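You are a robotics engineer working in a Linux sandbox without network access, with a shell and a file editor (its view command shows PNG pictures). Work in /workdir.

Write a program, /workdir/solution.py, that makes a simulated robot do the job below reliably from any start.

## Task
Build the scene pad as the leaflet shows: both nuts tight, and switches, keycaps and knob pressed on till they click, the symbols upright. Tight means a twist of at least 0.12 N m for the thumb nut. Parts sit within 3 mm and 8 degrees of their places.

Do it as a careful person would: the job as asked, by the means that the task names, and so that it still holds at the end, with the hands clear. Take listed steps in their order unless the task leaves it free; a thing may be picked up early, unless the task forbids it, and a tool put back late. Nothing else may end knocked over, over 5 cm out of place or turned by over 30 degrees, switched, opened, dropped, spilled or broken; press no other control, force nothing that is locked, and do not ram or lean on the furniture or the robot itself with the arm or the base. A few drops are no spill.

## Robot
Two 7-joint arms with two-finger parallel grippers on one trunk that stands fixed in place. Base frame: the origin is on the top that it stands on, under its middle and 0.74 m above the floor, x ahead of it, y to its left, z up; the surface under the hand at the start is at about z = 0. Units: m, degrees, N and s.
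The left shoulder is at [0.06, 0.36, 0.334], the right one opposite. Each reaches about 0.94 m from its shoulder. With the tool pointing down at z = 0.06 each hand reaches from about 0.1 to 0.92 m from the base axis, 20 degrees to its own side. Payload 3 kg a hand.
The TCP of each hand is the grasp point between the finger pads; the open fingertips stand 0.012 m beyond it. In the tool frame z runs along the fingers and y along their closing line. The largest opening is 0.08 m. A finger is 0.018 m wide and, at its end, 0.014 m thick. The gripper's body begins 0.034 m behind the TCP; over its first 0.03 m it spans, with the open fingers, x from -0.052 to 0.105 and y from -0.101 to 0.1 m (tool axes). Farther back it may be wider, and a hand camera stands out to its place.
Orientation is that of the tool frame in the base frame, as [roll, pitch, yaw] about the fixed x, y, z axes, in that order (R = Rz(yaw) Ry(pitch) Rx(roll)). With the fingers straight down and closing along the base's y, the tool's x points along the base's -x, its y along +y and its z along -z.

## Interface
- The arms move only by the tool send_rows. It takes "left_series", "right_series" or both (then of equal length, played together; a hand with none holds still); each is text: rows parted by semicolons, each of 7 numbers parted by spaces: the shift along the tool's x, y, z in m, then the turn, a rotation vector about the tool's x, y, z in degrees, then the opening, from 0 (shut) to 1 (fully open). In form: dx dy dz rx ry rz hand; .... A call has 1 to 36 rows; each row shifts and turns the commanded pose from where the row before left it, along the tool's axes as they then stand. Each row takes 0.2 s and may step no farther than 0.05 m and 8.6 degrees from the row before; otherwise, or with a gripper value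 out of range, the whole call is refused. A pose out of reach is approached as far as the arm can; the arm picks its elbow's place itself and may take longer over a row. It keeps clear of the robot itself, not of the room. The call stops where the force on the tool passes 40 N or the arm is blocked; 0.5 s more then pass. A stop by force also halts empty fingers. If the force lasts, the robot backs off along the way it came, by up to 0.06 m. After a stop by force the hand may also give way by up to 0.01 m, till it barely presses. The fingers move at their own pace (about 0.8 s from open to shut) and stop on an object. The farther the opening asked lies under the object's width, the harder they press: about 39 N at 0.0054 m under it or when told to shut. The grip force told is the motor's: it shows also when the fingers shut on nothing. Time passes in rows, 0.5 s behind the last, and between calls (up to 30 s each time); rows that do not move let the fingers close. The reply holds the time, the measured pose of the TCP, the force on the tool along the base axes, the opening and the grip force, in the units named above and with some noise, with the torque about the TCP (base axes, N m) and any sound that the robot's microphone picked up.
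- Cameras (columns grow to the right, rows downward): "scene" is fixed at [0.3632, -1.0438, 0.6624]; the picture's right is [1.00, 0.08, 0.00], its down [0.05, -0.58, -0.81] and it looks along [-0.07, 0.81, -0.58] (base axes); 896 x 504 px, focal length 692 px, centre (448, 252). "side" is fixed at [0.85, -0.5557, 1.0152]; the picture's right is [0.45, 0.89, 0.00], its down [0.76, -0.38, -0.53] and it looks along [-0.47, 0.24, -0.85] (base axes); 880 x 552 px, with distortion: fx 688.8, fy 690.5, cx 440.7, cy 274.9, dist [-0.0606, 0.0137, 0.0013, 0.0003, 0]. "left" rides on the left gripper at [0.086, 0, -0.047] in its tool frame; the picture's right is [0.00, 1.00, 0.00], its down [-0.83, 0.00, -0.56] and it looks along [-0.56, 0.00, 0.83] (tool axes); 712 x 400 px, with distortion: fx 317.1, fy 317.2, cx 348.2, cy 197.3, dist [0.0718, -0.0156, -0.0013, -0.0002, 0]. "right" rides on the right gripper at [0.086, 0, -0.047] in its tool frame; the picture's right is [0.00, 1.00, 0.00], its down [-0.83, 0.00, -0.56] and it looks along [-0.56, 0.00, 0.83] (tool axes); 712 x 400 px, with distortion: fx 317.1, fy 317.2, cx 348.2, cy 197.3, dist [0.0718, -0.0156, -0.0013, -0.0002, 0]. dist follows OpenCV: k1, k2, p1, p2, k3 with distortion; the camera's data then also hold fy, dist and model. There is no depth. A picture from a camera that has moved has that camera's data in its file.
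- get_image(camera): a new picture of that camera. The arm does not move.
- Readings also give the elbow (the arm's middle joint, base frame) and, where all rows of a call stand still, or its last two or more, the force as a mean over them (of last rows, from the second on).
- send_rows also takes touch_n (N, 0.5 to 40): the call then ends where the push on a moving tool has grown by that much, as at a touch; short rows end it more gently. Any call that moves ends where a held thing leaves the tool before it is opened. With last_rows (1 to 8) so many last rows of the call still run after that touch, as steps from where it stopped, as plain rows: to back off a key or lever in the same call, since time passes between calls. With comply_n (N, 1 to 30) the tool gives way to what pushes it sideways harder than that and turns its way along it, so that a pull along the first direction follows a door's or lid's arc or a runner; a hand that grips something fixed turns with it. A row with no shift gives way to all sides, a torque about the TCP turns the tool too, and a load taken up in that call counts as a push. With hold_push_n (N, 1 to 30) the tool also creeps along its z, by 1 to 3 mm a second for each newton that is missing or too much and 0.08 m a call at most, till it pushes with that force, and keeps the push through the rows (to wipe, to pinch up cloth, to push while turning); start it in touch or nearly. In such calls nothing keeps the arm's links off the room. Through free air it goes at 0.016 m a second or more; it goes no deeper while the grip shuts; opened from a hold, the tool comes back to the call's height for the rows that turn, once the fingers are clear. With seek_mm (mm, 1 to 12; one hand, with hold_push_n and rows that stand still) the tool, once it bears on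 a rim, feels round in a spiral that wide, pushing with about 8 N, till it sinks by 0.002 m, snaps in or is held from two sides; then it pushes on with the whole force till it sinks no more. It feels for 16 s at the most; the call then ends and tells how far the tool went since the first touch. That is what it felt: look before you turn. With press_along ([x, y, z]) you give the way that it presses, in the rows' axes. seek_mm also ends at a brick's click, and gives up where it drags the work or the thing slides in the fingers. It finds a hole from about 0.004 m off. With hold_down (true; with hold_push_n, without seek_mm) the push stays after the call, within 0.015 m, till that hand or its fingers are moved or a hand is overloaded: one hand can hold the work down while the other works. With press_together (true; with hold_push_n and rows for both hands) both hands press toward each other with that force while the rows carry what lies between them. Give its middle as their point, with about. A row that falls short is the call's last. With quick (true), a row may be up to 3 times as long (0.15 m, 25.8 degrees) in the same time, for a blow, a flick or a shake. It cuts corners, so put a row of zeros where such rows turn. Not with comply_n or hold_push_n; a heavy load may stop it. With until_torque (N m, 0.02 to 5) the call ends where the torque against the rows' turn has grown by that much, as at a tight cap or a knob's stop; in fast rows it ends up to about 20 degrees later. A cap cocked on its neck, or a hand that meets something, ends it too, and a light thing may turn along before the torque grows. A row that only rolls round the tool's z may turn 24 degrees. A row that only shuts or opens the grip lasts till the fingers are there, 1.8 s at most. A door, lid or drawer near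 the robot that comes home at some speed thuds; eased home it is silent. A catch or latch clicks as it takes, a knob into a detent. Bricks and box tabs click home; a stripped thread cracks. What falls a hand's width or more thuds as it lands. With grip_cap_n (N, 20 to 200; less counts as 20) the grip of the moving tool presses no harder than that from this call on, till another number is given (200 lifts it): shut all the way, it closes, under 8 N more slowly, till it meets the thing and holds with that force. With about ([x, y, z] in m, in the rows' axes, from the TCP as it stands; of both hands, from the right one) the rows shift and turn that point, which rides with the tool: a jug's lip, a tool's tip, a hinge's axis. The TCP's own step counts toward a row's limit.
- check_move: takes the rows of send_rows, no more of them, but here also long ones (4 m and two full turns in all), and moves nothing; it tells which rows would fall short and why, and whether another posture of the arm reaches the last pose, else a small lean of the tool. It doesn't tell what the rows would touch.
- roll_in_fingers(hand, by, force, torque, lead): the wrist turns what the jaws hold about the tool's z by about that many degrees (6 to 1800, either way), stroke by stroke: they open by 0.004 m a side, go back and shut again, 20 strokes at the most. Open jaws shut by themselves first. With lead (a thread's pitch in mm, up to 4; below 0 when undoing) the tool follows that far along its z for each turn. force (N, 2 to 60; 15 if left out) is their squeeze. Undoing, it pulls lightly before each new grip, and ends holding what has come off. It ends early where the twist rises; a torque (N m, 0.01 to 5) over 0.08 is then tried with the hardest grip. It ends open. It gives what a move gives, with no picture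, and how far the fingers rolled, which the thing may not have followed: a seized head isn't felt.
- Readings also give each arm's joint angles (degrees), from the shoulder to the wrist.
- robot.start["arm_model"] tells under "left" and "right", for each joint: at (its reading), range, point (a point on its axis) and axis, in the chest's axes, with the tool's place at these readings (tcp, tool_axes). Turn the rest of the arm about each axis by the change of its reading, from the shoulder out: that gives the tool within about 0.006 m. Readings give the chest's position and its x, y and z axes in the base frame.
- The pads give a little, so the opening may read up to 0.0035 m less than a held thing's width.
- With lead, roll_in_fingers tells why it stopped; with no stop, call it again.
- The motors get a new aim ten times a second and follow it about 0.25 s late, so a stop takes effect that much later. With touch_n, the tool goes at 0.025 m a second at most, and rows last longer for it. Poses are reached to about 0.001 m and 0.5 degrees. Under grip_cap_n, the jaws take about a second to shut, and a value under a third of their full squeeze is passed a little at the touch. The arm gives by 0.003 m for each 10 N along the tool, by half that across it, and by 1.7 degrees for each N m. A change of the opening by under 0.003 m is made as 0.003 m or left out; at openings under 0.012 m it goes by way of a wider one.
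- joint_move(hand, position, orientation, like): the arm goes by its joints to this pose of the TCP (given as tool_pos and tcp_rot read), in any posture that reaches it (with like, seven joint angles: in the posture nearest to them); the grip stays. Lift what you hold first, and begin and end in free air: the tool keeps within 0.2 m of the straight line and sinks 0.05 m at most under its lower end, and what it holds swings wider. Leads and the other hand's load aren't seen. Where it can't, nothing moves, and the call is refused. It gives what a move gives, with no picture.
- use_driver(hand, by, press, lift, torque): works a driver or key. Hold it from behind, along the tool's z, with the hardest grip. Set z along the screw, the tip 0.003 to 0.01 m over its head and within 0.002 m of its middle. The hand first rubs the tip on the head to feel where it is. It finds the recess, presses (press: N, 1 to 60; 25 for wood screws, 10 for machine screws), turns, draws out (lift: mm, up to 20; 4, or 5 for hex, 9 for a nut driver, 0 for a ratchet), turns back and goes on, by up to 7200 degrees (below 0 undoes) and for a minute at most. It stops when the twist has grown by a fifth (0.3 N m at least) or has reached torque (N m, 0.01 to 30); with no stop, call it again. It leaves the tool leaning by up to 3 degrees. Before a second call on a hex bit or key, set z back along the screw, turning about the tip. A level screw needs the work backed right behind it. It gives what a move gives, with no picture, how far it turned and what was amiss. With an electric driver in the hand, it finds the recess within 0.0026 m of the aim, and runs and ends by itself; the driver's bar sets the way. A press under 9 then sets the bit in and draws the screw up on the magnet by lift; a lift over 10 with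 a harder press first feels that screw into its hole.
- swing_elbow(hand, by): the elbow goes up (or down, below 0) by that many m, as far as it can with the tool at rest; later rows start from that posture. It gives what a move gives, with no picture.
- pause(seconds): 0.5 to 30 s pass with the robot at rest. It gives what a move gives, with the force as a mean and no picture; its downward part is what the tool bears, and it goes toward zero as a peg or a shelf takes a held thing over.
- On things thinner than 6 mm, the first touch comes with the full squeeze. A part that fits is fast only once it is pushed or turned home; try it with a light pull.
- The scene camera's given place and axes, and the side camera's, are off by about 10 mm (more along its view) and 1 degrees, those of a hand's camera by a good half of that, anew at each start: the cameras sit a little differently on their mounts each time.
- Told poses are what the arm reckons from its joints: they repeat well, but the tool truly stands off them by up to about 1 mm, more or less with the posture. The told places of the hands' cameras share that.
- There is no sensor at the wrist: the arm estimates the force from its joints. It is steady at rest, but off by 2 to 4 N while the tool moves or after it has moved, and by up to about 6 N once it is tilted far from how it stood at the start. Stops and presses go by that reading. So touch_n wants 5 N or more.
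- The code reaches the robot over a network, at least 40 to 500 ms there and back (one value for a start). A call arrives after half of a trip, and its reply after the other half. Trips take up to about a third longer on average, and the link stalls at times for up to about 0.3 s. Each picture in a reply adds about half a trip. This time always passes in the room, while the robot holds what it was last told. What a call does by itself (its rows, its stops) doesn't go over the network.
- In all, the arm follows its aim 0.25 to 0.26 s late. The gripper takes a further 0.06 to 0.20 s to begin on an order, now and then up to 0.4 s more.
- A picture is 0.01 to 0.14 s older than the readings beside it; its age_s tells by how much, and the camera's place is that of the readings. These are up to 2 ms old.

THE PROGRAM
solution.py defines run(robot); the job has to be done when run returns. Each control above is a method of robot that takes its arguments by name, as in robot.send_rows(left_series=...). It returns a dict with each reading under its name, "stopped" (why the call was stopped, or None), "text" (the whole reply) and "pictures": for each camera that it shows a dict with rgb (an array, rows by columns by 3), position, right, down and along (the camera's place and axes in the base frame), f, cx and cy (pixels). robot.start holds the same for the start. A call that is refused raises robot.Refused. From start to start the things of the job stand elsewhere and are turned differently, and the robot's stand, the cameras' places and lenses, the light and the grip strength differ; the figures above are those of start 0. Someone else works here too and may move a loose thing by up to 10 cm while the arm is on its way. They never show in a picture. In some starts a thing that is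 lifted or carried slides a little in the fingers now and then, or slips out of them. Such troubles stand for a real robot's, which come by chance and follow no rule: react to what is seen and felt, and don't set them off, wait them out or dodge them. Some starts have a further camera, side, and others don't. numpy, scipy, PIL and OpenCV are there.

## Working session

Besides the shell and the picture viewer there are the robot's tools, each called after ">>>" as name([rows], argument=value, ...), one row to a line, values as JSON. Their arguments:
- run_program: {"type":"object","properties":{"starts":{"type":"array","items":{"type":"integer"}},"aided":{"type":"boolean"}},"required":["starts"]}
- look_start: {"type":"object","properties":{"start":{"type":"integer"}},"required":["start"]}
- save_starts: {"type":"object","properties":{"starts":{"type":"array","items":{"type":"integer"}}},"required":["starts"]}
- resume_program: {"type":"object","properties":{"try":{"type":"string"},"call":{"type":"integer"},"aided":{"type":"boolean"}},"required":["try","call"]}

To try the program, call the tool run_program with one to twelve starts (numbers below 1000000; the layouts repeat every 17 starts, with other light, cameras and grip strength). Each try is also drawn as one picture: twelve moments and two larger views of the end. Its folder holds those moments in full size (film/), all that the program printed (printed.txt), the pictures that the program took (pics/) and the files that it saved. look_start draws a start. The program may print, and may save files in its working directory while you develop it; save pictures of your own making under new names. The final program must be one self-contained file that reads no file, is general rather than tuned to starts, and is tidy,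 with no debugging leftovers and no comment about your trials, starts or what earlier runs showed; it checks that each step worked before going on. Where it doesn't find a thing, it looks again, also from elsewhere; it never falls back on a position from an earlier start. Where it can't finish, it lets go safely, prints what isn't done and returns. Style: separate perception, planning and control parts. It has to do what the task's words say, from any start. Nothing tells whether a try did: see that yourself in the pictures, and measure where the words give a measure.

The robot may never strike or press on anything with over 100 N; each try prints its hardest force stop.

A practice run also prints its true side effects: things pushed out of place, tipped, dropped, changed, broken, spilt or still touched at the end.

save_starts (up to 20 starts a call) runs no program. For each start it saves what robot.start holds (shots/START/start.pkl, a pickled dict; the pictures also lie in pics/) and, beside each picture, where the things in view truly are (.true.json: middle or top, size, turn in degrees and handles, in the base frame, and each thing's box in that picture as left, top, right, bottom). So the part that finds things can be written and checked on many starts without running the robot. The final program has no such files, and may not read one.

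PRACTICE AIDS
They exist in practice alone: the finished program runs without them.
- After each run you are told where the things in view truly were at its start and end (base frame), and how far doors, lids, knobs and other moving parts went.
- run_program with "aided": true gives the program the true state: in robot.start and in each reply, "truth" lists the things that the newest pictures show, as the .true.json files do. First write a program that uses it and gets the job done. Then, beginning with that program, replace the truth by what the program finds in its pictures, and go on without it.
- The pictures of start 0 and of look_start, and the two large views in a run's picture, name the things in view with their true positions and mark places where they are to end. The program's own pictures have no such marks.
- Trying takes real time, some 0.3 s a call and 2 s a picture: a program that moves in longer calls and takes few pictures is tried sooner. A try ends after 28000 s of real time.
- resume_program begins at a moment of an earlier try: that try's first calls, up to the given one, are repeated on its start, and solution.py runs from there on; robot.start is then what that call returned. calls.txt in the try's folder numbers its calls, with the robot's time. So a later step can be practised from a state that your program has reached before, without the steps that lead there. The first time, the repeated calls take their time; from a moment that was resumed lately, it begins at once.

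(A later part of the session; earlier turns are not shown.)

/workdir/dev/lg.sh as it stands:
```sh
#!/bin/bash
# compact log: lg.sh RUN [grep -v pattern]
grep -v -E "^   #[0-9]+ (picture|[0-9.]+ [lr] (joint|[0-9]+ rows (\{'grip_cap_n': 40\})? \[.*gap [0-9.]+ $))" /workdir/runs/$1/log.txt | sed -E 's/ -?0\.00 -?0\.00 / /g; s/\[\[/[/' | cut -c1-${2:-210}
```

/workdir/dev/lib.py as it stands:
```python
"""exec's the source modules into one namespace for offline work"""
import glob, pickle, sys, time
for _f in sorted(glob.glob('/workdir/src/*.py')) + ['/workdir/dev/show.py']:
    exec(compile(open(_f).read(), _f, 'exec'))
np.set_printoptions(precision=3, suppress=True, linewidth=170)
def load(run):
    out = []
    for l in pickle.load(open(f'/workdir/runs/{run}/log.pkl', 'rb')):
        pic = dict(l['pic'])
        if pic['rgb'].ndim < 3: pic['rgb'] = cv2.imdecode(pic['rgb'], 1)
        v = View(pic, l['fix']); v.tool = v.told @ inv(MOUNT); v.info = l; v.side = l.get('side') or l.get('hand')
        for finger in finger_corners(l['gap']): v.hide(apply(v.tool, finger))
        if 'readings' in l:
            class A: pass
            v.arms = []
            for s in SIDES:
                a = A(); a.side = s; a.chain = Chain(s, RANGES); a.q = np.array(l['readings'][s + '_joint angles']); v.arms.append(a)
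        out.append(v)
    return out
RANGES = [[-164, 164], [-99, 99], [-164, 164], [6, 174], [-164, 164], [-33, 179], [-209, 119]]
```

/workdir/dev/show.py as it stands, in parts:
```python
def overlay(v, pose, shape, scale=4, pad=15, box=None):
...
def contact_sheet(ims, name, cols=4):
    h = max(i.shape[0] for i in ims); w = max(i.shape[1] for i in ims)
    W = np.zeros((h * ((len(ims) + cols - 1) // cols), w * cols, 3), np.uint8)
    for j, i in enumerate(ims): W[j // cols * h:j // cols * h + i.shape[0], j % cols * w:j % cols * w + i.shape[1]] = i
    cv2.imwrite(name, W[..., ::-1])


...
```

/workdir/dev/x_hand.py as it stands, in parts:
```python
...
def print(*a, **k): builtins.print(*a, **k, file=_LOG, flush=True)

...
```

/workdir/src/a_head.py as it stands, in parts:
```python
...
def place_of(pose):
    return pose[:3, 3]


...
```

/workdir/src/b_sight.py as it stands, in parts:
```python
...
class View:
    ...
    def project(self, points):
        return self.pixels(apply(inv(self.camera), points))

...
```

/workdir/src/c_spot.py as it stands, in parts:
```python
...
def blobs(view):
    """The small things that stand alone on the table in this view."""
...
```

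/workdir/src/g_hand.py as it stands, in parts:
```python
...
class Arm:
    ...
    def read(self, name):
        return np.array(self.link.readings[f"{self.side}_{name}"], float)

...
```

```bash
cd /workdir; grep -E "TEST|CHECK|GOT|none|SETBACK|REFUSED|Trace|Error" runs/026_start9/log.txt | cut -c1-330; echo; dev/lg.sh 026_start0 200 | grep -v "^  fit" | head -150
```

```text
TEST left (0.06, -0.36) 50 0 camera [0.055 0.066 0.047]
  CHECK left hand would fall short: row 10, 11, 12, 13, 14, 15, 16, 17, 18, 19, 20, 21, 22, 23, 24 (row 10: the arm would meet the robot's body; short by 0.005 m and 0.0 degrees; no clear posture reaches the last pose from here) ['left hand would fall short']
  GOT r 158 gap mast 98 other 35
TEST left (0.06, -0.36) 50 -25 camera [0.063 0.075 0.006]
  CHECK left hand would fall short: row 16, 17, 18, 19, 20, 21, 22, 23, 24 (row 16: the arm would meet the robot's body; short by 0.005 m and 0.0 degrees; no clear posture reaches the last pose from here) ['left hand would fall short']
  GOT r 129 gap mast 98 other 38
TEST left (0.06, -0.36) 50 40 camera [-0.023 -0.027  0.091]
  CHECK left hand would fall short: row 13, 14, 15, 16, 17, 18, 19, 20, 21, 22, 23, 24 (row 13: the arm would meet the robot's body; short by 0.004 m and 0.0 degrees; no clear posture reaches the last pose from here) ['left hand would fall short']
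  GOT r 140 gap mast 124 other 37
TEST left (0.06, -0.36) 0 0 camera [0.086 0.    0.047]
  CHECK left hand would fall short: row 10, 11, 12, 13, 14, 15, 16, 17, 18, 19, 20, 21, 22, 23, 24 (row 10: the arm would meet the other arm; short by 0.005 m and 0.0 degrees; no clear posture reaches the last pose from here) ['left hand would fall short']
  GOT r 158 gap mast 202 other 23
TEST left (0.06, -0.36) 0 -25 camera [0.098 0.    0.006]
  CHECK left hand would fall short: row 16, 17, 18, 19, 20, 21, 22, 23, 24 (row 16: the arm would meet the robot's body; short by 0.005 m and 0.0 degrees; no clear posture reaches the last pose from here) ['left hand would fall short']
  GOT r 125 gap mast 143 other 19
TEST left (0.06, -0.36) 0 40 camera [-0.036  0.     0.091]
  none
TEST left (0.06, -0.36) -70 0 camera [ 0.029 -0.081  0.047]
  none
TEST left (0.06, -0.36) -70 -25 camera [ 0.033 -0.092  0.006]
  none
TEST left (0.06, -0.36) -70 40 camera [-0.012  0.034  0.091]
  none
TEST left (0, 0) 40 0 camera [0.066 0.055 0.047]
  CHECK left hand would fall short: row 18, 19, 20, 21, 22, 23, 24 (row 18: the arm would meet the robot's body; short by 0.005 m and 0.0 degrees; no clear posture reaches the last pose from here) ['left hand would fall short']
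  GOT r 87 gap mast -17 other 254
TEST left (0, 0) 40 -25 camera [0.075 0.063 0.006]
  CHECK left hand would fall short: row 23, 24 (row 23: the arm would meet the robot's body; short by 0.005 m and 0.0 degrees; no clear posture reaches the last pose from here) ['left hand would fall short']
  GOT r 61 gap mast -9 other 257
TEST left (0, 0) 40 40 camera [-0.027 -0.023  0.091]
  CHECK left hand would fall short: row 23, 24 (row 23: the arm would meet the robot's body; short by 0.004 m and 0.0 degrees; no clear posture reaches the last pose from here) ['left hand would fall short']
  GOT r 60 gap mast -2 other 263
TEST left (0, 0) 0 0 camera [ 0.086 -0.     0.047]
  CHECK left hand would fall short: row 18, 19, 20, 21, 22, 23, 24 (row 18: the arm would meet the robot's body; short by 0.005 m and 0.0 degrees; no clear posture reaches the last pose from here) ['left hand would fall short']
  GOT r 87 gap mast -36 other 183
TEST left (0, 0) 0 -25 camera [ 0.098 -0.     0.006]
  CHECK left hand would fall short: row 23, 24 (row 23: the arm would meet the robot's body; short by 0.005 m and 0.0 degrees; no clear posture reaches the last pose from here) ['left hand would fall short']
  GOT r 62 gap mast -25 other 181
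TEST left (0, 0) 0 40 camera [-0.036  0.     0.091]
  CHECK left hand would fall short: row 23, 24 (row 23: the arm would meet the robot's body; short by 0.003 m and 0.0 degrees; no clear posture reaches the last pose from here) ['left hand would fall short']
  GOT r 59 gap mast 0 other 179
TEST right (0, 0) -30 0 camera [ 0.074 -0.043  0.047]
  CHECK right hand would fall short: row 18, 19, 20, 21, 22, 23, 24 (row 18: the arm would meet the robot's body; short by 0.005 m and 0.0 degrees; no clear posture reaches the last pose from here) ['right hand would fall short']
  GOT r 86 gap mast -24 other 234
TEST right (0, 0) -30 -25 camera [ 0.085 -0.049  0.006]
  CHECK right hand would fall short: row 23, 24 (row 23: the arm would meet the robot's body; short by 0.005 m and 0.0 degrees; no clear posture reaches the last pose from here) ['right hand would fall short']
  GOT r 62 gap mast -16 other 236
TEST right (0, 0) -30 40 camera [-0.031  0.018  0.091]
  CHECK right hand would fall short: row 23, 24 (row 23: the arm would meet the robot's body; short by 0.004 m and 0.0 degrees; no clear posture reaches the last pose from here) ['right hand would fall short']
  GOT r 60 gap mast 0 other 243

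> get_bearings () 
> calibrate (left) 
  camera ([-0.64 -2.40 -1.82 | 0.21 -0.03 0.17], [300.18 -194.88 -0.70 | -0.05 0.09 -45.15])
> feel_deck (left) 
   #25 43.6 l 12 rows {'touch_n': 5.0} [300.3, -194.2, 26.4] [-179.8, 0.0, 134.8] q [66, 38, 1, 113, -1, 28, 22]  F [0.4, -0.2, -1.6] gap 0.0 stopped in row 8 (left hand): the force on the tool change
< touch True 0.0s
> calibrate (right) 
  camera ([-2.63 0.17 -0.02 | -0.22 -0.00 -0.90], [299.78 -194.47 -2.21 | -0.03 0.14 -44.90])
> feel_deck (right) 
   #47 86.2 r 13 rows {'touch_n': 5.0} [300.2, -194.5, 26.4] [-179.9, 0.0, 135.3] q [21, 25, 23, 145, 140, -15, -54]  F [-0.4, 0.8, 0.7] gap 0.0 stopped in row 7 (right hand): the force on the tool ch
< touch True 0.0s
> mount (board) 
> find (board) 
> examine (board, [394.48 -93.54 8.00 | 138.00]) 
< outlook (right, [ 38.844  -6.408  -6.041 156.242  -1.341  30.137 -56.   ]) 0.1s
  discover board 16 [398.76 -83.02 -0.74 | 2.66 0.11 -38.82] 0.90/130 from [396.18 -89.34 8.00 | 138.00]
< examine [398.76 -83.02 -0.74 | 2.66 0.11 -38.82] 0.4s
< find [398.76 -83.02 -0.74 | 2.66 0.11 -38.82] 0.4s
< to_seat (Plan(42 right skew 0 grip [38.00 -0.00 15.20 | -180.00 0.00 -90.00]), Plan(43 left skew 0 grip [38.00 -0.00 15.20 | -180.00 0.00 -90.00]), Plan(48 left skew 0 grip [38.00 0.00 15.20 | 180.0
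> take (board, [398.76 -83.02 -0.74 | 2.66 0.11 -38.82], Plan(42 right skew 0 grip [38.00 -0.00 15.20 | -180.00 0.00 -90.00])) 
   #60 108.5 r 16 rows {'touch_n': 5.0} [428.5, -107.7, 15.9] [179.9, 2.9, -128.5] q [35, 25, 0, 146, 7, 6, -23]  F [-1.2, 0.5, 1.9] gap 24.1 stopped in row 16 (right hand): the force on the tool chan
< touch True 0.0s
> insert (board, [-0.00 0.00 14.00 | 0.00]) 
   REFUSED joint_move it found no way there; nothing moved [ -12.   15.   46.  144.  156.  -27. -170.]
   REFUSED joint_move it found no way there; nothing moved [ -12.   15.   46.  144.  156.  -27. -170.]
   REFUSED joint_move it found no way there; nothing moved [ -12.   15.   46.  144.  156.  -27. -170.]
   REFUSED joint_move it found no way there; nothing moved [ -12.   15.   46.  144.  156.  -27. -170.]
   REFUSED joint_move it found no way there; nothing moved [ -12.   15.   46.  144.  156.  -27. -170.]
   REFUSED joint_move it found no way there; nothing moved [  -1.    8.   39.  146.  122.  -18. -142.]
   REFUSED joint_move it found no way there; nothing moved [ -12.   15.   46.  144.  156.  -27. -170.]
! SETBACK in insert the right arm found no way
> recover () 
> put_aside () 
< aside (Plan(12 right skew 0 grip [38.17 -0.23 16.90 | -179.70 0.88 -90.21])) 0.1s
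> set_down ([416.25 -77.60 0.00 | -44.90]) 
   REFUSED joint_move it found no way there; nothing moved [ 34.  10.  -0. 146.  -0.  24. -11.]
   #71 132.5 r 20 rows {'touch_n': 5.0} [444.9, -104.5, 16.6] [-179.9, 1.1, -135.3] q [33, 26, 0, 142, 0, 10, -11]  F [0.0, -0.6, 0.7] gap 10.8 stopped in row 20 (right hand): the force on the tool ch
< touch True 0.0s
> mount (board) 
> find (board) 
> examine (board, [417.47 -77.16 0.39 | 0.37 0.27 -45.13]) 
< outlook (right, [ 32.117  -3.872   5.574 154.871   0.775  28.984  -8.   ]) 0.2s
  discover board 20 [417.48 -76.16 -0.60 | 2.50 0.37 -45.44] 0.95/130 from [417.47 -77.16 0.39 | 0.37 0.27 -45.13]
< examine [417.48 -76.16 -0.60 | 2.50 0.37 -45.44] 0.3s
< find [417.48 -76.16 -0.60 | 2.50 0.37 -45.44] 0.3s
< to_seat (Plan(42 right skew 0 grip [38.00 -0.00 15.20 | -180.00 0.00 -90.00]), Plan(43 left skew 0 grip [38.00 -0.00 15.20 | -180.00 0.00 -90.00])) 0.1s
> take (board, [417.48 -76.16 -0.60 | 2.50 0.37 -45.44], Plan(42 right skew 0 grip [38.00 -0.00 15.20 | -180.00 0.00 -90.00])) 
   #83 149.4 r 15 rows {'touch_n': 5.0} [444.4, -103.8, 15.9] [180.0, 2.8, -135.4] q [34, 26, 0, 143, 4, 8, -15]  F [0.2, 1.4, 2.9] gap 23.8 
< touch False 0.0s
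> insert (board, [-0.00 0.00 14.00 | 0.00]) 
   REFUSED joint_move it found no way there; nothing moved [  -8.   15.   41.  143.  158.  -27. -173.]
   REFUSED joint_move it found no way there; nothing moved [   2.   11.   30.  146.  125.  -16. -136.]
   REFUSED joint_move it found no way there; nothing moved [  -8.   15.   41.  143.  158.  -27. -173.]
   REFUSED joint_move it found no way there; nothing moved [  -8.   15.   41.  143.  158.  -27. -173.]
   REFUSED joint_move it found no way there; nothing moved [  -8.   15.   41.  143.  158.  -27. -173.]
   REFUSED joint_move it found no way there; nothing moved [  -8.   15.   41.  143.  158.  -27. -173.]
   #109 194.2 r 22 rows {'touch_n': 5.0} [327.2, -220.7, 28.3] [179.8, 0.1, -134.8] q [10, 26, 27, 144, 138, -17, -150]  F [-0.4, -0.3, 0.0] gap 10.8 stopped in row 22 (right hand): the force on the t
< touch True 0.0s
< insert 0.0288 0.6s
< press (False, 0.0287) 0.0s
> is_home (board) 
< is_home True 0.1s
> mount (plate) 
> find (plate) 
> examine (plate, [201.18 10.66 8.00 | 156.00]) 
< outlook (right, [  85.761    2.564    2.09   147.875  153.385  -21.446 -113.) 0.1s
  discover plate 28 [203.67 7.02 10.47 | -0.03 0.06 -22.56] 0.99/165 from [201.18 10.66 8.00 | 156.00]
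< examine [203.67 7.02 10.47 | -0.03 0.06 -22.56] 0.2s
< find [203.67 7.02 10.47 | -0.03 0.06 -22.56] 0.2s
< to_seat (Plan(44 right skew 0 grip [-22.00 0.00 12.90 | 180.00 0.00 180.00]), Plan(45 left skew 0 grip [-22.00 0.00 12.90 | 180.00 0.00 180.00]), Plan(47 left skew 0 grip [22.00 -0.00 12.90 | 180.00
> take (plate, [203.67 7.02 10.47 | -0.03 0.06 -22.56], Plan(44 right skew 0 grip [-22.00 0.00 12.90 | 180.00 0.00 180.00])) 
   #125 221.8 r 15 rows {'touch_n': 5.0} [183.9, 15.6, 22.6] [179.5, 0.1, 157.4] q [73, 20, -1, 154, 1, 5, 94]  F [0.5, 0.4, 0.5] gap 69.8 
< touch False 0.0s
> insert (plate, [0.00 -0.00 15.60 | 0.00]) 
   REFUSED joint_move it found no way there; nothing moved [  78.   13.  -46.  146. -158.  -26. -122.]
   REFUSED joint_move it found no way there; nothing moved [  78.   13.  -46.  146. -158.  -26. -122.]
   REFUSED joint_move it found no way there; nothing moved [  78.   13.  -46.  146. -158.  -26. -122.]
   REFUSED joint_move it found no way there; nothing moved [  78.   11.  -27.  141. -114.   -6.  -55.]
   #143 255.5 r 21 rows {'touch_n': 5.0} [284.6, -178.4, 27.9] [179.3, -0.1, 134.9] q [51, 24, -22, 147, -140, -14, -144]  F [-0.6, 0.4, 0.9] gap 57.2 stopped in row 19 (right hand): the force on the 
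< touch True 0.0s
< insert 0.0259 0.4s
< press (False, 0.0277) 0.0s
> is_home (plate) 
< is_home True 0.1s
> mount (left nut) 
> find (nut) 
> examine (nut, [426.48 -254.54 0.00 | 0.00]) 
< outlook (right, [  -5.251   14.507   -0.327  150.421 -109.903  -13.334 -119.) 0.2s
  discover nut 36 [428.74 -255.16 -0.30 | 3.05] 0.72/36 from [429.81 -253.87 0.00 | 0.00]
< examine [428.74 -255.16 -0.30 | 3.05] 0.2s
< find [428.74 -255.16 -0.30 | 3.05] 0.2s
< to_seat (Plan(27 right skew 0 grip [0.00 -0.00 15.40 | 180.00 0.00 -0.00]), Plan(28 right skew 0 grip [0.00 -0.00 15.40 | 180.00 0.00 -0.00]), Plan(28 right skew 0 grip [0.00 0.00 15.40 | 180.00 0.0
> take (nut, [428.74 -255.16 -0.30 | 3.05], Plan(27 right skew 0 grip [0.00 -0.00 15.40 | 180.00 0.00 -0.00])) 
   #160 283.1 r 20 rows {'touch_n': 5.0} [430.7, -254.9, 12.6] [180.0, -0.1, 7.7] q [15, 22, 0, 155, -3, 3, -170]  F [-0.5, 0.3, -0.2] gap 29.5 stopped in row 18 (right hand): the force on the tool ch
< touch True 0.0s
> insert (left nut, [-70.00 12.00 20.60 | 180.00]) 
   REFUSED joint_move it found no way there; nothing moved [  75.   18.  -34.  144. -155.  -23. -116.]
   REFUSED joint_move it found no way there; nothing moved [  75.   18.  -34.  144. -155.  -23. -116.]
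   REFUSED joint_move it found no way there; nothing moved [  75.   18.  -34.  144. -155.  -23. -116.]
   REFUSED joint_move it found no way there; nothing moved [  64.   18.  -30.  144. -136.  -21. -117.]
   REFUSED joint_move it found no way there; nothing moved [  58.   12.  -22.  150. -116.  -13. -134.]
   REFUSED joint_move it found no way there; nothing moved [  75.   18.  -34.  144. -155.  -23. -116.]
   REFUSED joint_move it found no way there; nothing moved [  75.   18.  -34.  144. -155.  -23. -116.]
   #183 319.1 r 17 rows {'touch_n': 5.0} [258.2, -135.0, 41.0] [-179.7, -0.2, 135.5] q [66, 24, -26, 143, -145, -18, -127]  F [0.7, 1.2, 0.6] gap 16.6 stopped in row 15 (right hand): the force on the 
< touch True 0.0s
< insert 0.0368 0.4s
> screw_tight () 
   #184 322.2 r 8 rows {'until_torque': 0.24} [257.8, -135.5, 40.2] [180.0, 0.3, -56.5] q [97, 37, -61, 152, -101, -33, 22]  F [1.1, -2.4, 0.4] gap 16.9 
< roll (True, 191.9992) 0.0s
< roll (True, -192.0998) 0.0s
   #189 331.5 r 8 rows {'until_torque': 0.24} [258.7, -133.7, 39.8] [-179.8, 0.4, -56.6] q [97, 37, -60, 152, -101, -32, 22]  F [-1.5, 3.0, 2.7] gap 16.9 
< roll (True, 192.0997) 0.0s
< roll (True, -192.7001) 0.0s
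   #194 340.3 r 8 rows {'until_torque': 0.24} [258.6, -134.9, 38.7] [180.0, 0.2, -56.6] q [97, 37, -60, 152, -101, -33, 23]  F [2.1, -0.6, 0.5] gap 16.6 
< roll (True, 192.2002) 0.0s
< roll (True, -192.4998) 0.0s
   #199 349.3 r 8 rows {'until_torque': 0.24} [258.7, -134.0, 38.2] [-179.9, 0.3, -56.7] q [97, 38, -60, 152, -101, -33, 22]  F [-1.3, 3.0, 3.4] gap 16.9 
< roll (True, 192.3998) 0.0s
< roll (True, -193.6001) 0.0s
   #204 356.9 r 8 rows {'until_torque': 0.24} [258.5, -135.2, 37.3] [-179.9, -0.2, 106.1] q [68, 25, -30, 145, -137, -18, -107]  F [0.0, 0.8, -0.3] gap 16.9 stopped in row 3 (right hand): the torque g
< roll (False, 29.5998) 0.0s
< roll (True, -29.8998) 0.0s
   #209 365.3 r 15 rows {'until_torque': 0.24} [258.3, -135.2, 39.3] [-180.0, -0.3, 90.8] q [71, 25, -33, 146, -133, -18, -96]  F [-0.3, 1.0, -0.3] gap 16.6 
< roll (True, 44.7993) 0.0s
< roll (True, -45.3989) 0.0s
   #214 373.8 r 8 rows {'until_torque': 0.24} [258.5, -135.4, 38.9] [180.0, 0.2, -56.5] q [97, 38, -60, 152, -101, -33, 22]  F [-1.1, 0.8, 0.5] gap 16.6 
< roll (True, 192.0996) 0.0s
< roll (True, -192.6999) 0.0s
   #219 381.7 r 8 rows {'until_torque': 0.24} [258.2, -135.4, 38.7] [-179.9, -0.3, 76.1] q [75, 26, -38, 147, -126, -20, -88]  F [-0.3, 0.3, -1.1] gap 16.9 stopped in row 3 (right hand): the torque gr
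< roll (False, 59.6990) 0.0s
< roll (True, -59.9983) 0.0s
   #224 390.2 r 15 rows {'until_torque': 0.24} [258.8, -134.8, 38.5] [-179.9, -0.1, 90.7] q [72, 25, -34, 146, -133, -19, -96]  F [-1.5, 1.5, 1.8] gap 16.9 
< roll (True, 44.9997) 0.0s
< roll (True, -44.9999) 0.0s
   #229 397.2 r 8 rows {'until_torque': 0.24} [258.9, -134.7, 38.2] [-180.0, 0.4, -56.6] q [97, 37, -60, 152, -101, -33, 22]  F [-0.7, -0.3, 2.3] gap 16.6 
< roll (True, 192.2999) 0.0s
< roll (True, -193.0001) 0.0s
   #234 406.7 r 8 rows {'until_torque': 0.24} [258.2, -134.9, 37.8] [-180.0, 0.3, -56.4] q [97, 37, -60, 152, -101, -33, 22]  F [0.5, 0.2, 3.9] gap 16.9 
< roll (True, 192.3991) 0.0s
< roll (True, -192.8998) 0.0s
   #239 415.3 r 8 rows {'until_torque': 0.24} [258.7, -134.5, 36.8] [-179.9, 0.4, -56.6] q [96, 37, -60, 152, -100, -33, 21]  F [0.9, 0.3, 1.9] gap 16.6 
< roll (True, 192.2995) 0.0s
< roll (True, -192.5998) 0.0s
   #244 423.7 r 8 rows {'until_torque': 0.24} [258.8, -135.0, 35.4] [179.9, 0.4, -56.3] q [96, 38, -59, 152, -100, -33, 21]  F [-0.6, 0.1, 0.1] gap 16.9 
< roll (True, 192.0993) 0.0s
< roll (True, -192.2000) 0.0s
   #249 431.9 r 8 rows {'until_torque': 0.24} [258.3, -135.6, 34.6] [179.9, 0.5, -56.4] q [96, 38, -60, 152, -99, -33, 20]  F [0.9, 0.7, 0.0] gap 16.9 
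< roll (True, 192.1992) 0.0s
< roll (True, -192.5000) 0.0s
   #254 439.6 r 8 rows {'until_torque': 0.24} [258.7, -135.1, 34.4] [-179.9, 0.0, 53.8] q [78, 27, -42, 148, -120, -21, -73]  F [-0.1, 0.7, 1.0] gap 16.9 stopped in row 5 (right hand): the torque grew
```

```bash
cd /workdir; cat > tmp/v.py <<'E'
exec(open('/workdir/dev/lib.py').read())
V=load('026_start9'); print(len(V))
ims=[]
for v in V[:2]+[V[k] for k in (9,12,15)]:
    im=v.rgb.astype(np.uint8).copy(); ims.append(im)
im=cv2.imread('/workdir/shots/0/pics/000_scene.png')[...,::-1]; ims.append(np.ascontiguousarray(im[60:460,0:712]))
contact_sheet(ims,'/workdir/tmp/a.png',2)
E
python tmp/v.py
```

```text
16
```

View /workdir/tmp/a.png

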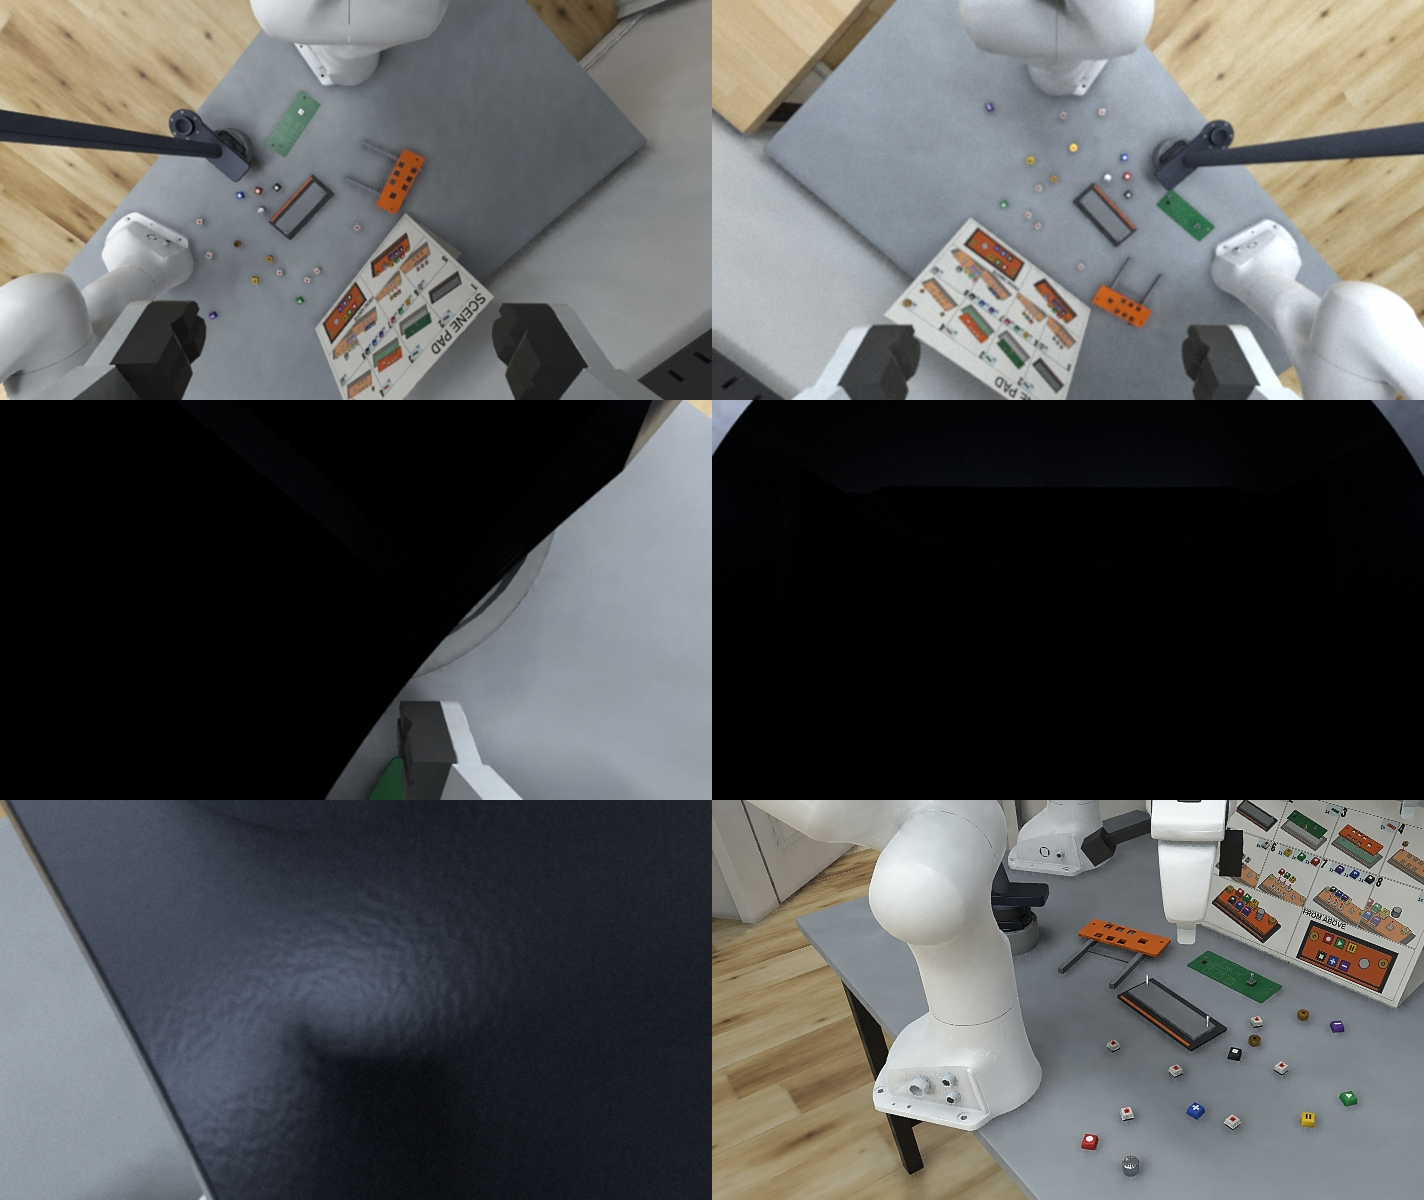

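```bash
cd /workdir; dev/lg.sh 026_start0 230 > tmp/l.txt; n=$(grep -n "> mount (record switch)" tmp/l.txt | head -1 | cut -d: -f1); grep -E "until_torque|< roll \(False" tmp/l.txt | sed -n '14,60p' | awk '{ if ($1=="<") print; else print $1,$2,$8,$9,$10,$13,$(NF)}' | tr '\n' ';' | cut -c1-2500; echo; tail -n +$n tmp/l.txt | grep -v REFUSED | head -75; grep -E "^  fit" runs/026_start0/log.txt | sed -n '3,32p' | sed -E 's/_edges//' | cut -c1-200
```

```text
#239 415.3 [258.7, -134.5, 36.8] -56.6] 16.6;#244 423.7 [258.8, -135.0, 35.4] -56.3] 16.9;#249 431.9 [258.3, -135.6, 34.6] -56.4] 16.9;#254 439.6 [258.7, -135.1, 34.4] 53.8] comm;< roll (False, 82.1001) 0.0s;#259 445.8 [258.1, -134.6, 36.4] 136.0] c;< roll (False, 0.6000) 0.0s;#264 451.9 [258.7, -135.2, 36.3] 128.6] the;< roll (False, 7.1999) 0.0s;#303 510.4 [356.5, -234.5, 40.3] -116.9] 16.9;#308 519.5 [357.7, -234.8, 39.1] -117.4] 16.6;#313 528.2 [356.5, -234.9, 38.4] -117.0] 16.9;#318 535.5 [356.8, -234.6, 38.5] 22.2] com;< roll (False, 52.7993) 0.0s;#323 544.7 [357.8, -233.8, 39.1] 29.9] 16.9;#328 552.7 [356.4, -233.4, 38.7] -117.1] 16.6;#333 560.9 [357.7, -233.0, 37.8] -117.3] 16.9;#338 569.8 [357.0, -233.5, 37.1] -116.9] 16.9;#343 578.0 [357.4, -233.3, 36.2] -116.9] 16.6;#348 586.6 [357.5, -233.2, 35.3] -117.1] 16.9;#353 595.0 [357.6, -233.3, 34.1] -116.8] 16.9;#358 603.5 [356.6, -233.6, 34.3] -117.1] 16.9;#363 613.9 [357.5, -233.4, 33.1] -106.0] c;< roll (False, 180.9993) 0.0s;#368 620.7 [356.8, -234.0, 35.9] 73.1] co;< roll (False, 1.5000) 0.0s;#373 627.1 [357.1, -233.7, 35.8] 63.6] com;< roll (False, 11.5994) 0.0s;

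> mount (record switch) 
> find (switch) 
> examine (switch, [219.77 -275.78 0.00 | 0.00]) 
< outlook (right, [  52.688   13.702    0.712  156.155  156.512  -25.128 -194.) 0.1s
  discover switch 55 [222.03 -283.07 -0.32 | 42.45] 0.79/66 from [221.58 -281.60 0.00 | 0.00]
< examine [222.03 -283.07 -0.32 | 42.45] 0.2s
< find [222.03 -283.07 -0.32 | 42.45] 0.2s
< to_seat (Plan(43 left skew 0 grip [0.00 -0.00 15.40 | 180.00 0.00 -0.00]), Plan(48 left skew 0 grip [0.00 -0.00 15.40 | 180.00 0.00 -0.00])) 0.0s
> take (switch, [222.03 -283.07 -0.32 | 42.45], Plan(43 left skew 0 grip [0.00 -0.00 15.40 | 180.00 0.00 -0.00])) 
  fit locate switch_edges [56] [221.79 -283.12 -0.24 | -0.00 -0.01 43.08] 0.79/47 moved [-0.21 0.12 -0.24 | -0.00 -0.01 0.64]
  fit locate switch_edges [57] [222.45 -283.17 0.47 | 0.00 -0.01 42.26] 0.68/47 moved [0.45 -0.49 0.47 | 0.00 -0.01 -0.82]
   #391 662.7 l 20 rows {'touch_n': 5.0} [222.5, -282.8, 12.5] [-180.0, -0.1, 42.3] q [63, 49, 14, 97, -18, 36, -51]  F [-1.2, -0.2, 0.0] gap 28.1 stopped in row 19 (left hand): the force on the tool changed by as much as was aske
< touch True 0.0s
  fit watch_hold switch_edges [58] [221.80 -282.50 69.94 | 0.05 -0.02 42.22] 0.35/20 moved [-0.27 0.00 0.02 | -0.01 -0.00 -0.09] in hand [-0.10 -0.36 15.18 | 179.96 -0.10 0.06]
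> insert (record switch, [-42.00 17.50 15.60 | 180.00]) 
  fit watch_hold switch_edges [59] [282.23 -151.41 69.60 | -0.01 -0.26 133.77] 0.34/32 moved [0.02 0.00 0.01 | -0.07] in hand [-0.08 -0.36 15.16 | 179.96 -0.10 0.13]
  fit track_pad plate_edges [59] [299.05 -193.46 15.93 | -0.03 0.19 -46.18] 0.93/99 moved [0.36 0.23 2.25 | -0.03 0.19 -0.05]
  fit watch_hold switch_edges [60] [282.24 -150.95 25.78 | -0.00 -0.30 133.77] 0.38/32 moved [0.03 -0.00 0.01 | -0.01 -0.02 -0.13] in hand [-0.05 -0.36 15.16 | 179.95 -0.08 0.26]
  fit track_pad plate_edges [60] [298.60 -193.51 15.93 | -0.04 0.19 -46.43] 0.90/58 moved [-0.21 -0.35 0.00 | -0.04 0.19 -0.25]
   #402 677.2 l 10 rows {'touch_n': 5.0} [282.9, -150.4, 33.0] [-179.9, -0.3, 134.1] q [63, 32, 3, 124, -3, 24, 23]  F [0.5, -1.0, 0.2] gap 14.4 stopped in row 9 (left hand): the force on the tool changed by as much as was asked
< touch True 0.0s
< insert 0.0312 0.1s
> press_top (record switch) 
   #407 686.2 l 10 rows {'touch_n': 5.0} [283.0, -150.7, 44.3] [-179.9, -0.3, 133.6] q [63, 31, 3, 124, -4, 26, 22]  F [1.2, -0.1, 0.5] gap 0.0 stopped in row 10 (left hand): the force on the tool changed by as much as was asked
< touch True 0.0s
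   #414 695.4 l 3 rows  [283.2, -151.4, 42.9] [-179.8, -0.1, 133.6] q [63, 31, 3, 124, -4, 25, 22]  F [-2.0, 6.6, 21.4] gap 0.0 heard: snap
< press (True, 0.0427) 0.0s
< press_top (True, -0.0007) 0.0s
> is_home (record switch) 
  fit track_pad plate_edges [61] [298.72 -193.48 16.06 | -0.01 0.15 -46.40] 0.86/154 moved [0.11 0.13 0.13 | -0.01 0.15 0.04]
  fit is_home switch_edges [61] [283.05 -151.97 15.14 | -0.20 0.28 -46.42] 0.79/47 moved [1.14 -0.23 -1.02 | -0.19 0.13 -0.02]
< is_home True 0.0s
> mount (play switch) 
> find (switch) 
> examine (switch, [313.53 -322.45 0.00 | 0.00]) 
< outlook (left, [69.377 48.68   0.477 82.104 -0.473 49.218 25.   ]) 0.1s
  discover switch 62 [313.60 -325.02 0.06 | 31.79] 0.36/66 from [312.98 -322.05 0.00 | 0.00]
> examine (switch, [471.11 -302.99 0.00 | 0.00]) 
< outlook (left, [58.646 60.634 -0.641 60.011  0.65  59.358 13.   ]) 0.1s
  discover switch 63 [470.16 -307.05 -0.03 | 48.46] 0.22/58 from [471.11 -302.99 0.00 | 0.00]
< next_to_search [ 0.351 -0.082 -0.   ] 0.0s
< outlook (left, [ 52.303  -8.655   6.966 147.303   1.584  41.3    13.   ]) 0.1s
< next_to_search [ 0.182 -0.023 -0.   ] 0.0s
< outlook (left, [ 56.231 -20.766   3.326 159.438   1.786  41.31  -77.   ]) 0.1s
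< next_to_search [ 0.121 -0.305 -0.   ] 0.0s
< outlook (left, [ 74.342  18.299   3.841 111.726  -1.573  50.024 -56.   ]) 0.1s
> examine (switch, [257.68 -406.82 0.00 | 0.00]) 
< outlook (left, [ 43.639  68.582  45.644  66.933 -36.553  53.414 -50.   ]) 0.0s
  discover switch 67 [264.23 -413.32 0.01 | 33.56] 0.20/66 from [263.76 -407.82 0.00 | 0.00]
< next_to_search [ 0.352  0.031 -0.   ] 0.0s
< outlook (left, [ 48.705 -25.146   0.683 163.195   0.434  41.951   4.   ]) 0.1s
< next_to_search [ 0.037 -0.276 -0.   ] 0.0s
< outlook None 0.1s
< next_to_search [ 0.576 -0.142 -0.   ] 0.0s
< outlook (left, [ 47.455  20.416  -3.657 108.502   1.637  51.132  -2.   ]) 0.1s
< next_to_search [ 0.092 -0.39  -0.   ] 0.0s
< outlook None 0.1s
< next_to_search [ 0.069 -0.022 -0.   ] 0.0s
< outlook (left, [  78.173  -15.821   -3.351  154.826   -1.393   40.979 -104.) 0.1s
< next_to_search [ 0.317 -0.506 -0.   ] 0.0s
< outlook (left, [ 71.712  41.369  -2.521  82.542   9.241  43.472 -26.   ]) 0.0s
> examine (switch, [392.30 -414.13 0.00 | 0.00]) 
< outlook (left, [ 64.368  64.057   1.509  57.951   6.237  45.644 -29.   ]) 0.0s
  discover switch 72 [394.02 -412.41 -0.02 | 48.48] 0.30/66 from [396.80 -409.93 0.00 | 0.00]
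< next_to_search [ 0.008 -0.361 -0.   ] 0.0s
< outlook None 0.1s
< next_to_search [ 0.602 -0.34  -0.   ] 0.0s
< outlook (left, [54.992 58.018 -4.11  45.184  3.579 76.89   7.   ]) 0.0s
< next_to_search [-0.017 -0.049 -0.   ] 0.0s
< outlook None 0.2s
< next_to_search [ 0.042  0.063 -0.   ] 0.0s
< outlook (left, [ 97.437 -34.7    -2.086 165.067 -12.749  62.923 -32.   ]) 0.1s
< next_to_search [-0.048 -0.303 -0.   ] 0.0s
< outlook None 0.1s
< next_to_search [ 0.269  0.173 -0.   ] 0.0s
  fit find_leaflet_and_base base [0] [303.73 -195.56 0.01 | -0.00 -0.00 -45.03] 0.56/189 moved [0.91 -4.12 0.01 | -0.00 -0.00 -0.03]
  fit find_leaflet_and_base base [1] [292.65 -194.61 -0.02 | 0.00 0.00 -45.76] 0.78/216 moved [0.88 -2.80 -0.02 | 0.00 0.00 -0.76]
  fit find_leaflet_and_base base [1] [292.70 -194.56 -0.03 | 0.00 -0.00 134.22] 0.62/216 moved [-0.89 2.73 -0.03 | 0.00 -0.00 -0.78]
  fit track_pad base [2] [303.65 -193.33 -0.56 | 0.15 0.05 -44.97] 0.98/216 moved [0.52 -0.50 -0.56 | 0.15 0.05 0.80]
  fit feel_deck base [8] [300.44 -195.36 -1.00 | -0.07 0.09 -45.14] 0.77/167 moved [0.52 -0.16 -0.30 | -0.02 -0.00 0.01]
  fit track_pad base [9] [303.25 -194.07 -2.69 | -0.05 0.04 -45.74] 0.97/214 moved [1.59 -0.08 -2.69 | -0.05 0.04 -0.58]
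  fit feel_deck base [15] [300.05 -194.87 -2.58 | -0.06 0.08 -44.91] 0.76/168 moved [0.47 -0.08 -0.36 | -0.04 -0.06 -0.01]
  fit locate board [17] [398.89 -83.30 -0.24 | 2.83 0.19 -38.76] 0.96/130 moved [0.27 -0.10 0.51 | 0.16 0.08 0.05]
  fit locate board [18] [399.18 -83.15 -0.15 | 2.94 0.27 -38.62] 0.76/114 moved [0.14 0.30 0.07 | 0.12 0.08 0.13]
  fit watch_hold board [19] [398.30 -83.75 97.10 | 2.08 0.45 -38.32] 1.00/34 moved [-0.19 -0.57 0.14 | -0.80 0.22 0.27] in hand [0.16 38.26 16.70 | 179.12 -0.30 -90.21]
  fit locate board [21] [417.38 -76.43 -0.56 | 2.77 0.23 -45.48] 0.95/130 moved [0.12 -0.26 0.05 | 0.27 -0.14 -0.04]
  fit locate board [22] [417.51 -76.23 0.03 | 3.04 0.23 -45.40] 0.85/114 moved [-0.06 0.26 0.58 | 0.27 0.00 0.08]
  fit watch_hold board [23] [417.71 -76.81 97.64 | 2.91 0.30 -45.55] 1.00/18 moved [0.01 0.30 0.07 | -0.14 0.13 -0.14] in hand [-0.14 38.03 16.84 | -179.96 -0.17 -89.89]
  fit watch_hold board [24] [298.91 -194.75 93.45 | -0.14 0.21 -45.16] 0.85/78 moved [-0.22 -0.45 0.31 | -0.30 -0.10 -0.06] in hand [0.31 38.25 16.53 | 179.74 -0.07 -89.82]
  fit track_pad base [24] [299.69 -194.73 -2.09 | 0.12 0.17 -44.88] 0.99/216 moved [0.12 -0.24 0.12 | 0.12 0.17 0.03]
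  fit watch_hold board [25] [299.83 -195.37 35.68 | 0.25 0.17 -44.64] 0.85/79 moved [0.18 -0.03 -0.06 | 0.00 0.10 0.13] in hand [0.34 38.07 16.59 | 179.74 -0.17 -89.95]
  fit track_pad base [24, 25] [299.64 -194.71 -2.01 | -0.04 0.09 -44.90] 0.98/304 moved [-0.05 -0.02 0.08 | -0.04 0.09 -0.02]
  fit watch_hold board [26] [299.41 -195.05 36.47 | 0.00 -0.14 -44.83] 0.85/79 moved [-0.11 -0.02 -0.01 | 0.05 -0.07 0.02] in hand [0.37 38.18 16.60 | 179.79 -0.09 -89.98]
  fit track_pad base [24, 26] [299.60 -194.80 -1.85 | -0.12 -0.03 -44.95] 0.99/305 moved [0.04 -0.10 0.16 | -0.12 -0.03 -0.05]
  fit track_pad covered_base [27] [299.18 -194.71 -1.26 | -0.29 0.18 -44.83] 0.96/158 moved [-0.37 -0.23 0.60 | -0.29 0.18 0.12]
  fit is_home board [27] [299.47 -194.19 12.00 | -0.61 -0.01 -44.89] 0.87/130 moved [-0.20 0.50 -0.75 | -0.32 -0.19 -0.07]
  fit locate plate [29] [203.53 6.84 10.19 | 0.15 0.22 -22.58] 0.93/161 moved [-0.05 -0.22 -0.29 | 0.18 0.16 -0.02]
  fit locate plate [30] [203.64 6.66 9.99 | 0.15 0.06 -22.57] 0.99/133 moved [0.17 -0.12 -0.19 | -0.00 -0.16 0.01]
  fit watch_hold plate [31] [203.88 7.21 96.58 | 0.10 0.18 -22.63] 0.93/90 moved [0.25 0.15 -0.21 | 0.02 0.11 -0.08] in hand [-22.23 0.15 12.88 | 179.55 -0.15 -179.96]
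  fit watch_hold plate [32] [298.54 -195.53 97.24 | -0.11 0.28 -45.21] 0.91/94 moved [0.02 -0.01 0.02 | 0.00 -0.08 -0.02] in hand [-22.24 0.14 12.86 | 179.55 -0.07 -179.94]
  fit track_pad covered_base [32] [299.95 -194.61 -2.38 | 0.05 -0.07 -44.85] 0.95/40 moved [0.47 0.61 -1.13 | 0.05 -0.07 -0.02]
  fit watch_hold plate [33] [300.22 -194.82 35.94 | 0.05 -0.22 -44.67] 0.94/93 moved [-0.02 0.01 0.08 | 0.00 -0.01 0.01] in hand [-22.22 0.15 12.78 | 179.56 -0.05 -179.94]
  fit track_pad covered_base [32, 33] [300.08 -195.04 -2.47 | 0.14 -0.00 -45.07] 0.85/54 moved [0.40 -0.21 -0.09 | 0.14 -0.00 -0.23]
  fit watch_hold plate [34] [300.17 -194.68 35.71 | 0.06 -0.15 -45.19] 0.91/93 moved [0.01 0.00 -0.00 | -0.00 0.00 0.00] in hand [-22.23 0.16 12.78 | 179.56 -0.06 -179.94]
  fit track_pad covered_base [32, 34] [299.82 -194.96 -2.49 | 0.15 -0.00 -45.20] 0.78/54 moved [-0.24 -0.13 -0.02 | 0.15 -0.00 -0.13]
```

```bash
cd /workdir; cat > tmp/v.py <<'E'
exec(open('/workdir/dev/lib.py').read())
V=load('026_start0'); F=pickle.load(open('/workdir/runs/026_start0/fits.pkl','rb'))
ims=[]
for k in (55,62,63,67,72,57,58,60,61):
    v=V[k]; f=[f for f in F if f['views']==[k] and f['shape']=='switch_edges'][0]
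    c=v.project(place_of(f['pose'])+[0,0,0.008]).astype(int); r=40
    box=(max(c[0]-r,0),max(c[1]-r,0),c[0]+r,min(c[1]+r,400))
    ims.append(overlay(v,f['pose'],switch_edges,4,box=box))
    if k in (62,63,67,72): print(k,[ (b.name,(b.place[:2]*1e3).round(1)) for b in blobs(v)], [(t['name'],t['centre']) for t in v.info['truth'] or [] if 'key sw' in t['name']])
contact_sheet(ims,'/workdir/tmp/a.png',5)
E
python tmp/v.py
```

```text
62 [('record', array([ 399. , -426.1])), ('plus', array([ 343. , -396.1])), ('switch', array([ 313. , -322.1])), ('stop', array([ 393. , -284.1]))] [('key switch', [0.317, -0.329, 0.008]), ('key switch', [0.395, -0.42, 0.008]), ('key switch', [0.464, -0.313, 0.008]), ('key switch', [0.433, -0.211, 0.008]), ('key switch', [0.258, -0.416, 0.008]), ('key switch', [0.283, -0.15, 0.023])]
63 [('play', array([ 544.9, -362.1])), ('switch', array([ 460.9, -308.1])), ('stop', array([ 400.9, -280.1])), ('minus', array([ 548.9, -212.1]))] [('key switch', [0.317, -0.329, 0.008]), ('key switch', [0.395, -0.42, 0.008]), ('key switch', [0.464, -0.313, 0.008]), ('key switch', [0.433, -0.211, 0.008]), ('key switch', [0.258, -0.416, 0.008]), ('key switch', [0.283, -0.15, 0.023])]
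67 [('record', array([ 221.8, -459.8])), ('switch', array([ 263.8, -407.8])), ('plus', array([ 347.8, -397.8]))] [('key switch', [0.317, -0.329, 0.008]), ('key switch', [0.395, -0.42, 0.008]), ('key switch', [0.464, -0.313, 0.008]), ('key switch', [0.433, -0.211, 0.008]), ('key switch', [0.258, -0.416, 0.008]), ('key switch', [0.283, -0.15, 0.023])]
72 [('switch', array([ 396.8, -409.9])), ('pause', array([ 488.8, -403.9])), ('plus', array([ 348.8, -395.9]))] [('key switch', [0.317, -0.329, 0.008]), ('key switch', [0.395, -0.42, 0.008]), ('key switch', [0.464, -0.313, 0.008]), ('key switch', [0.433, -0.211, 0.008]), ('key switch', [0.258, -0.416, 0.008]), ('key switch', [0.283, -0.15, 0.023])]
```

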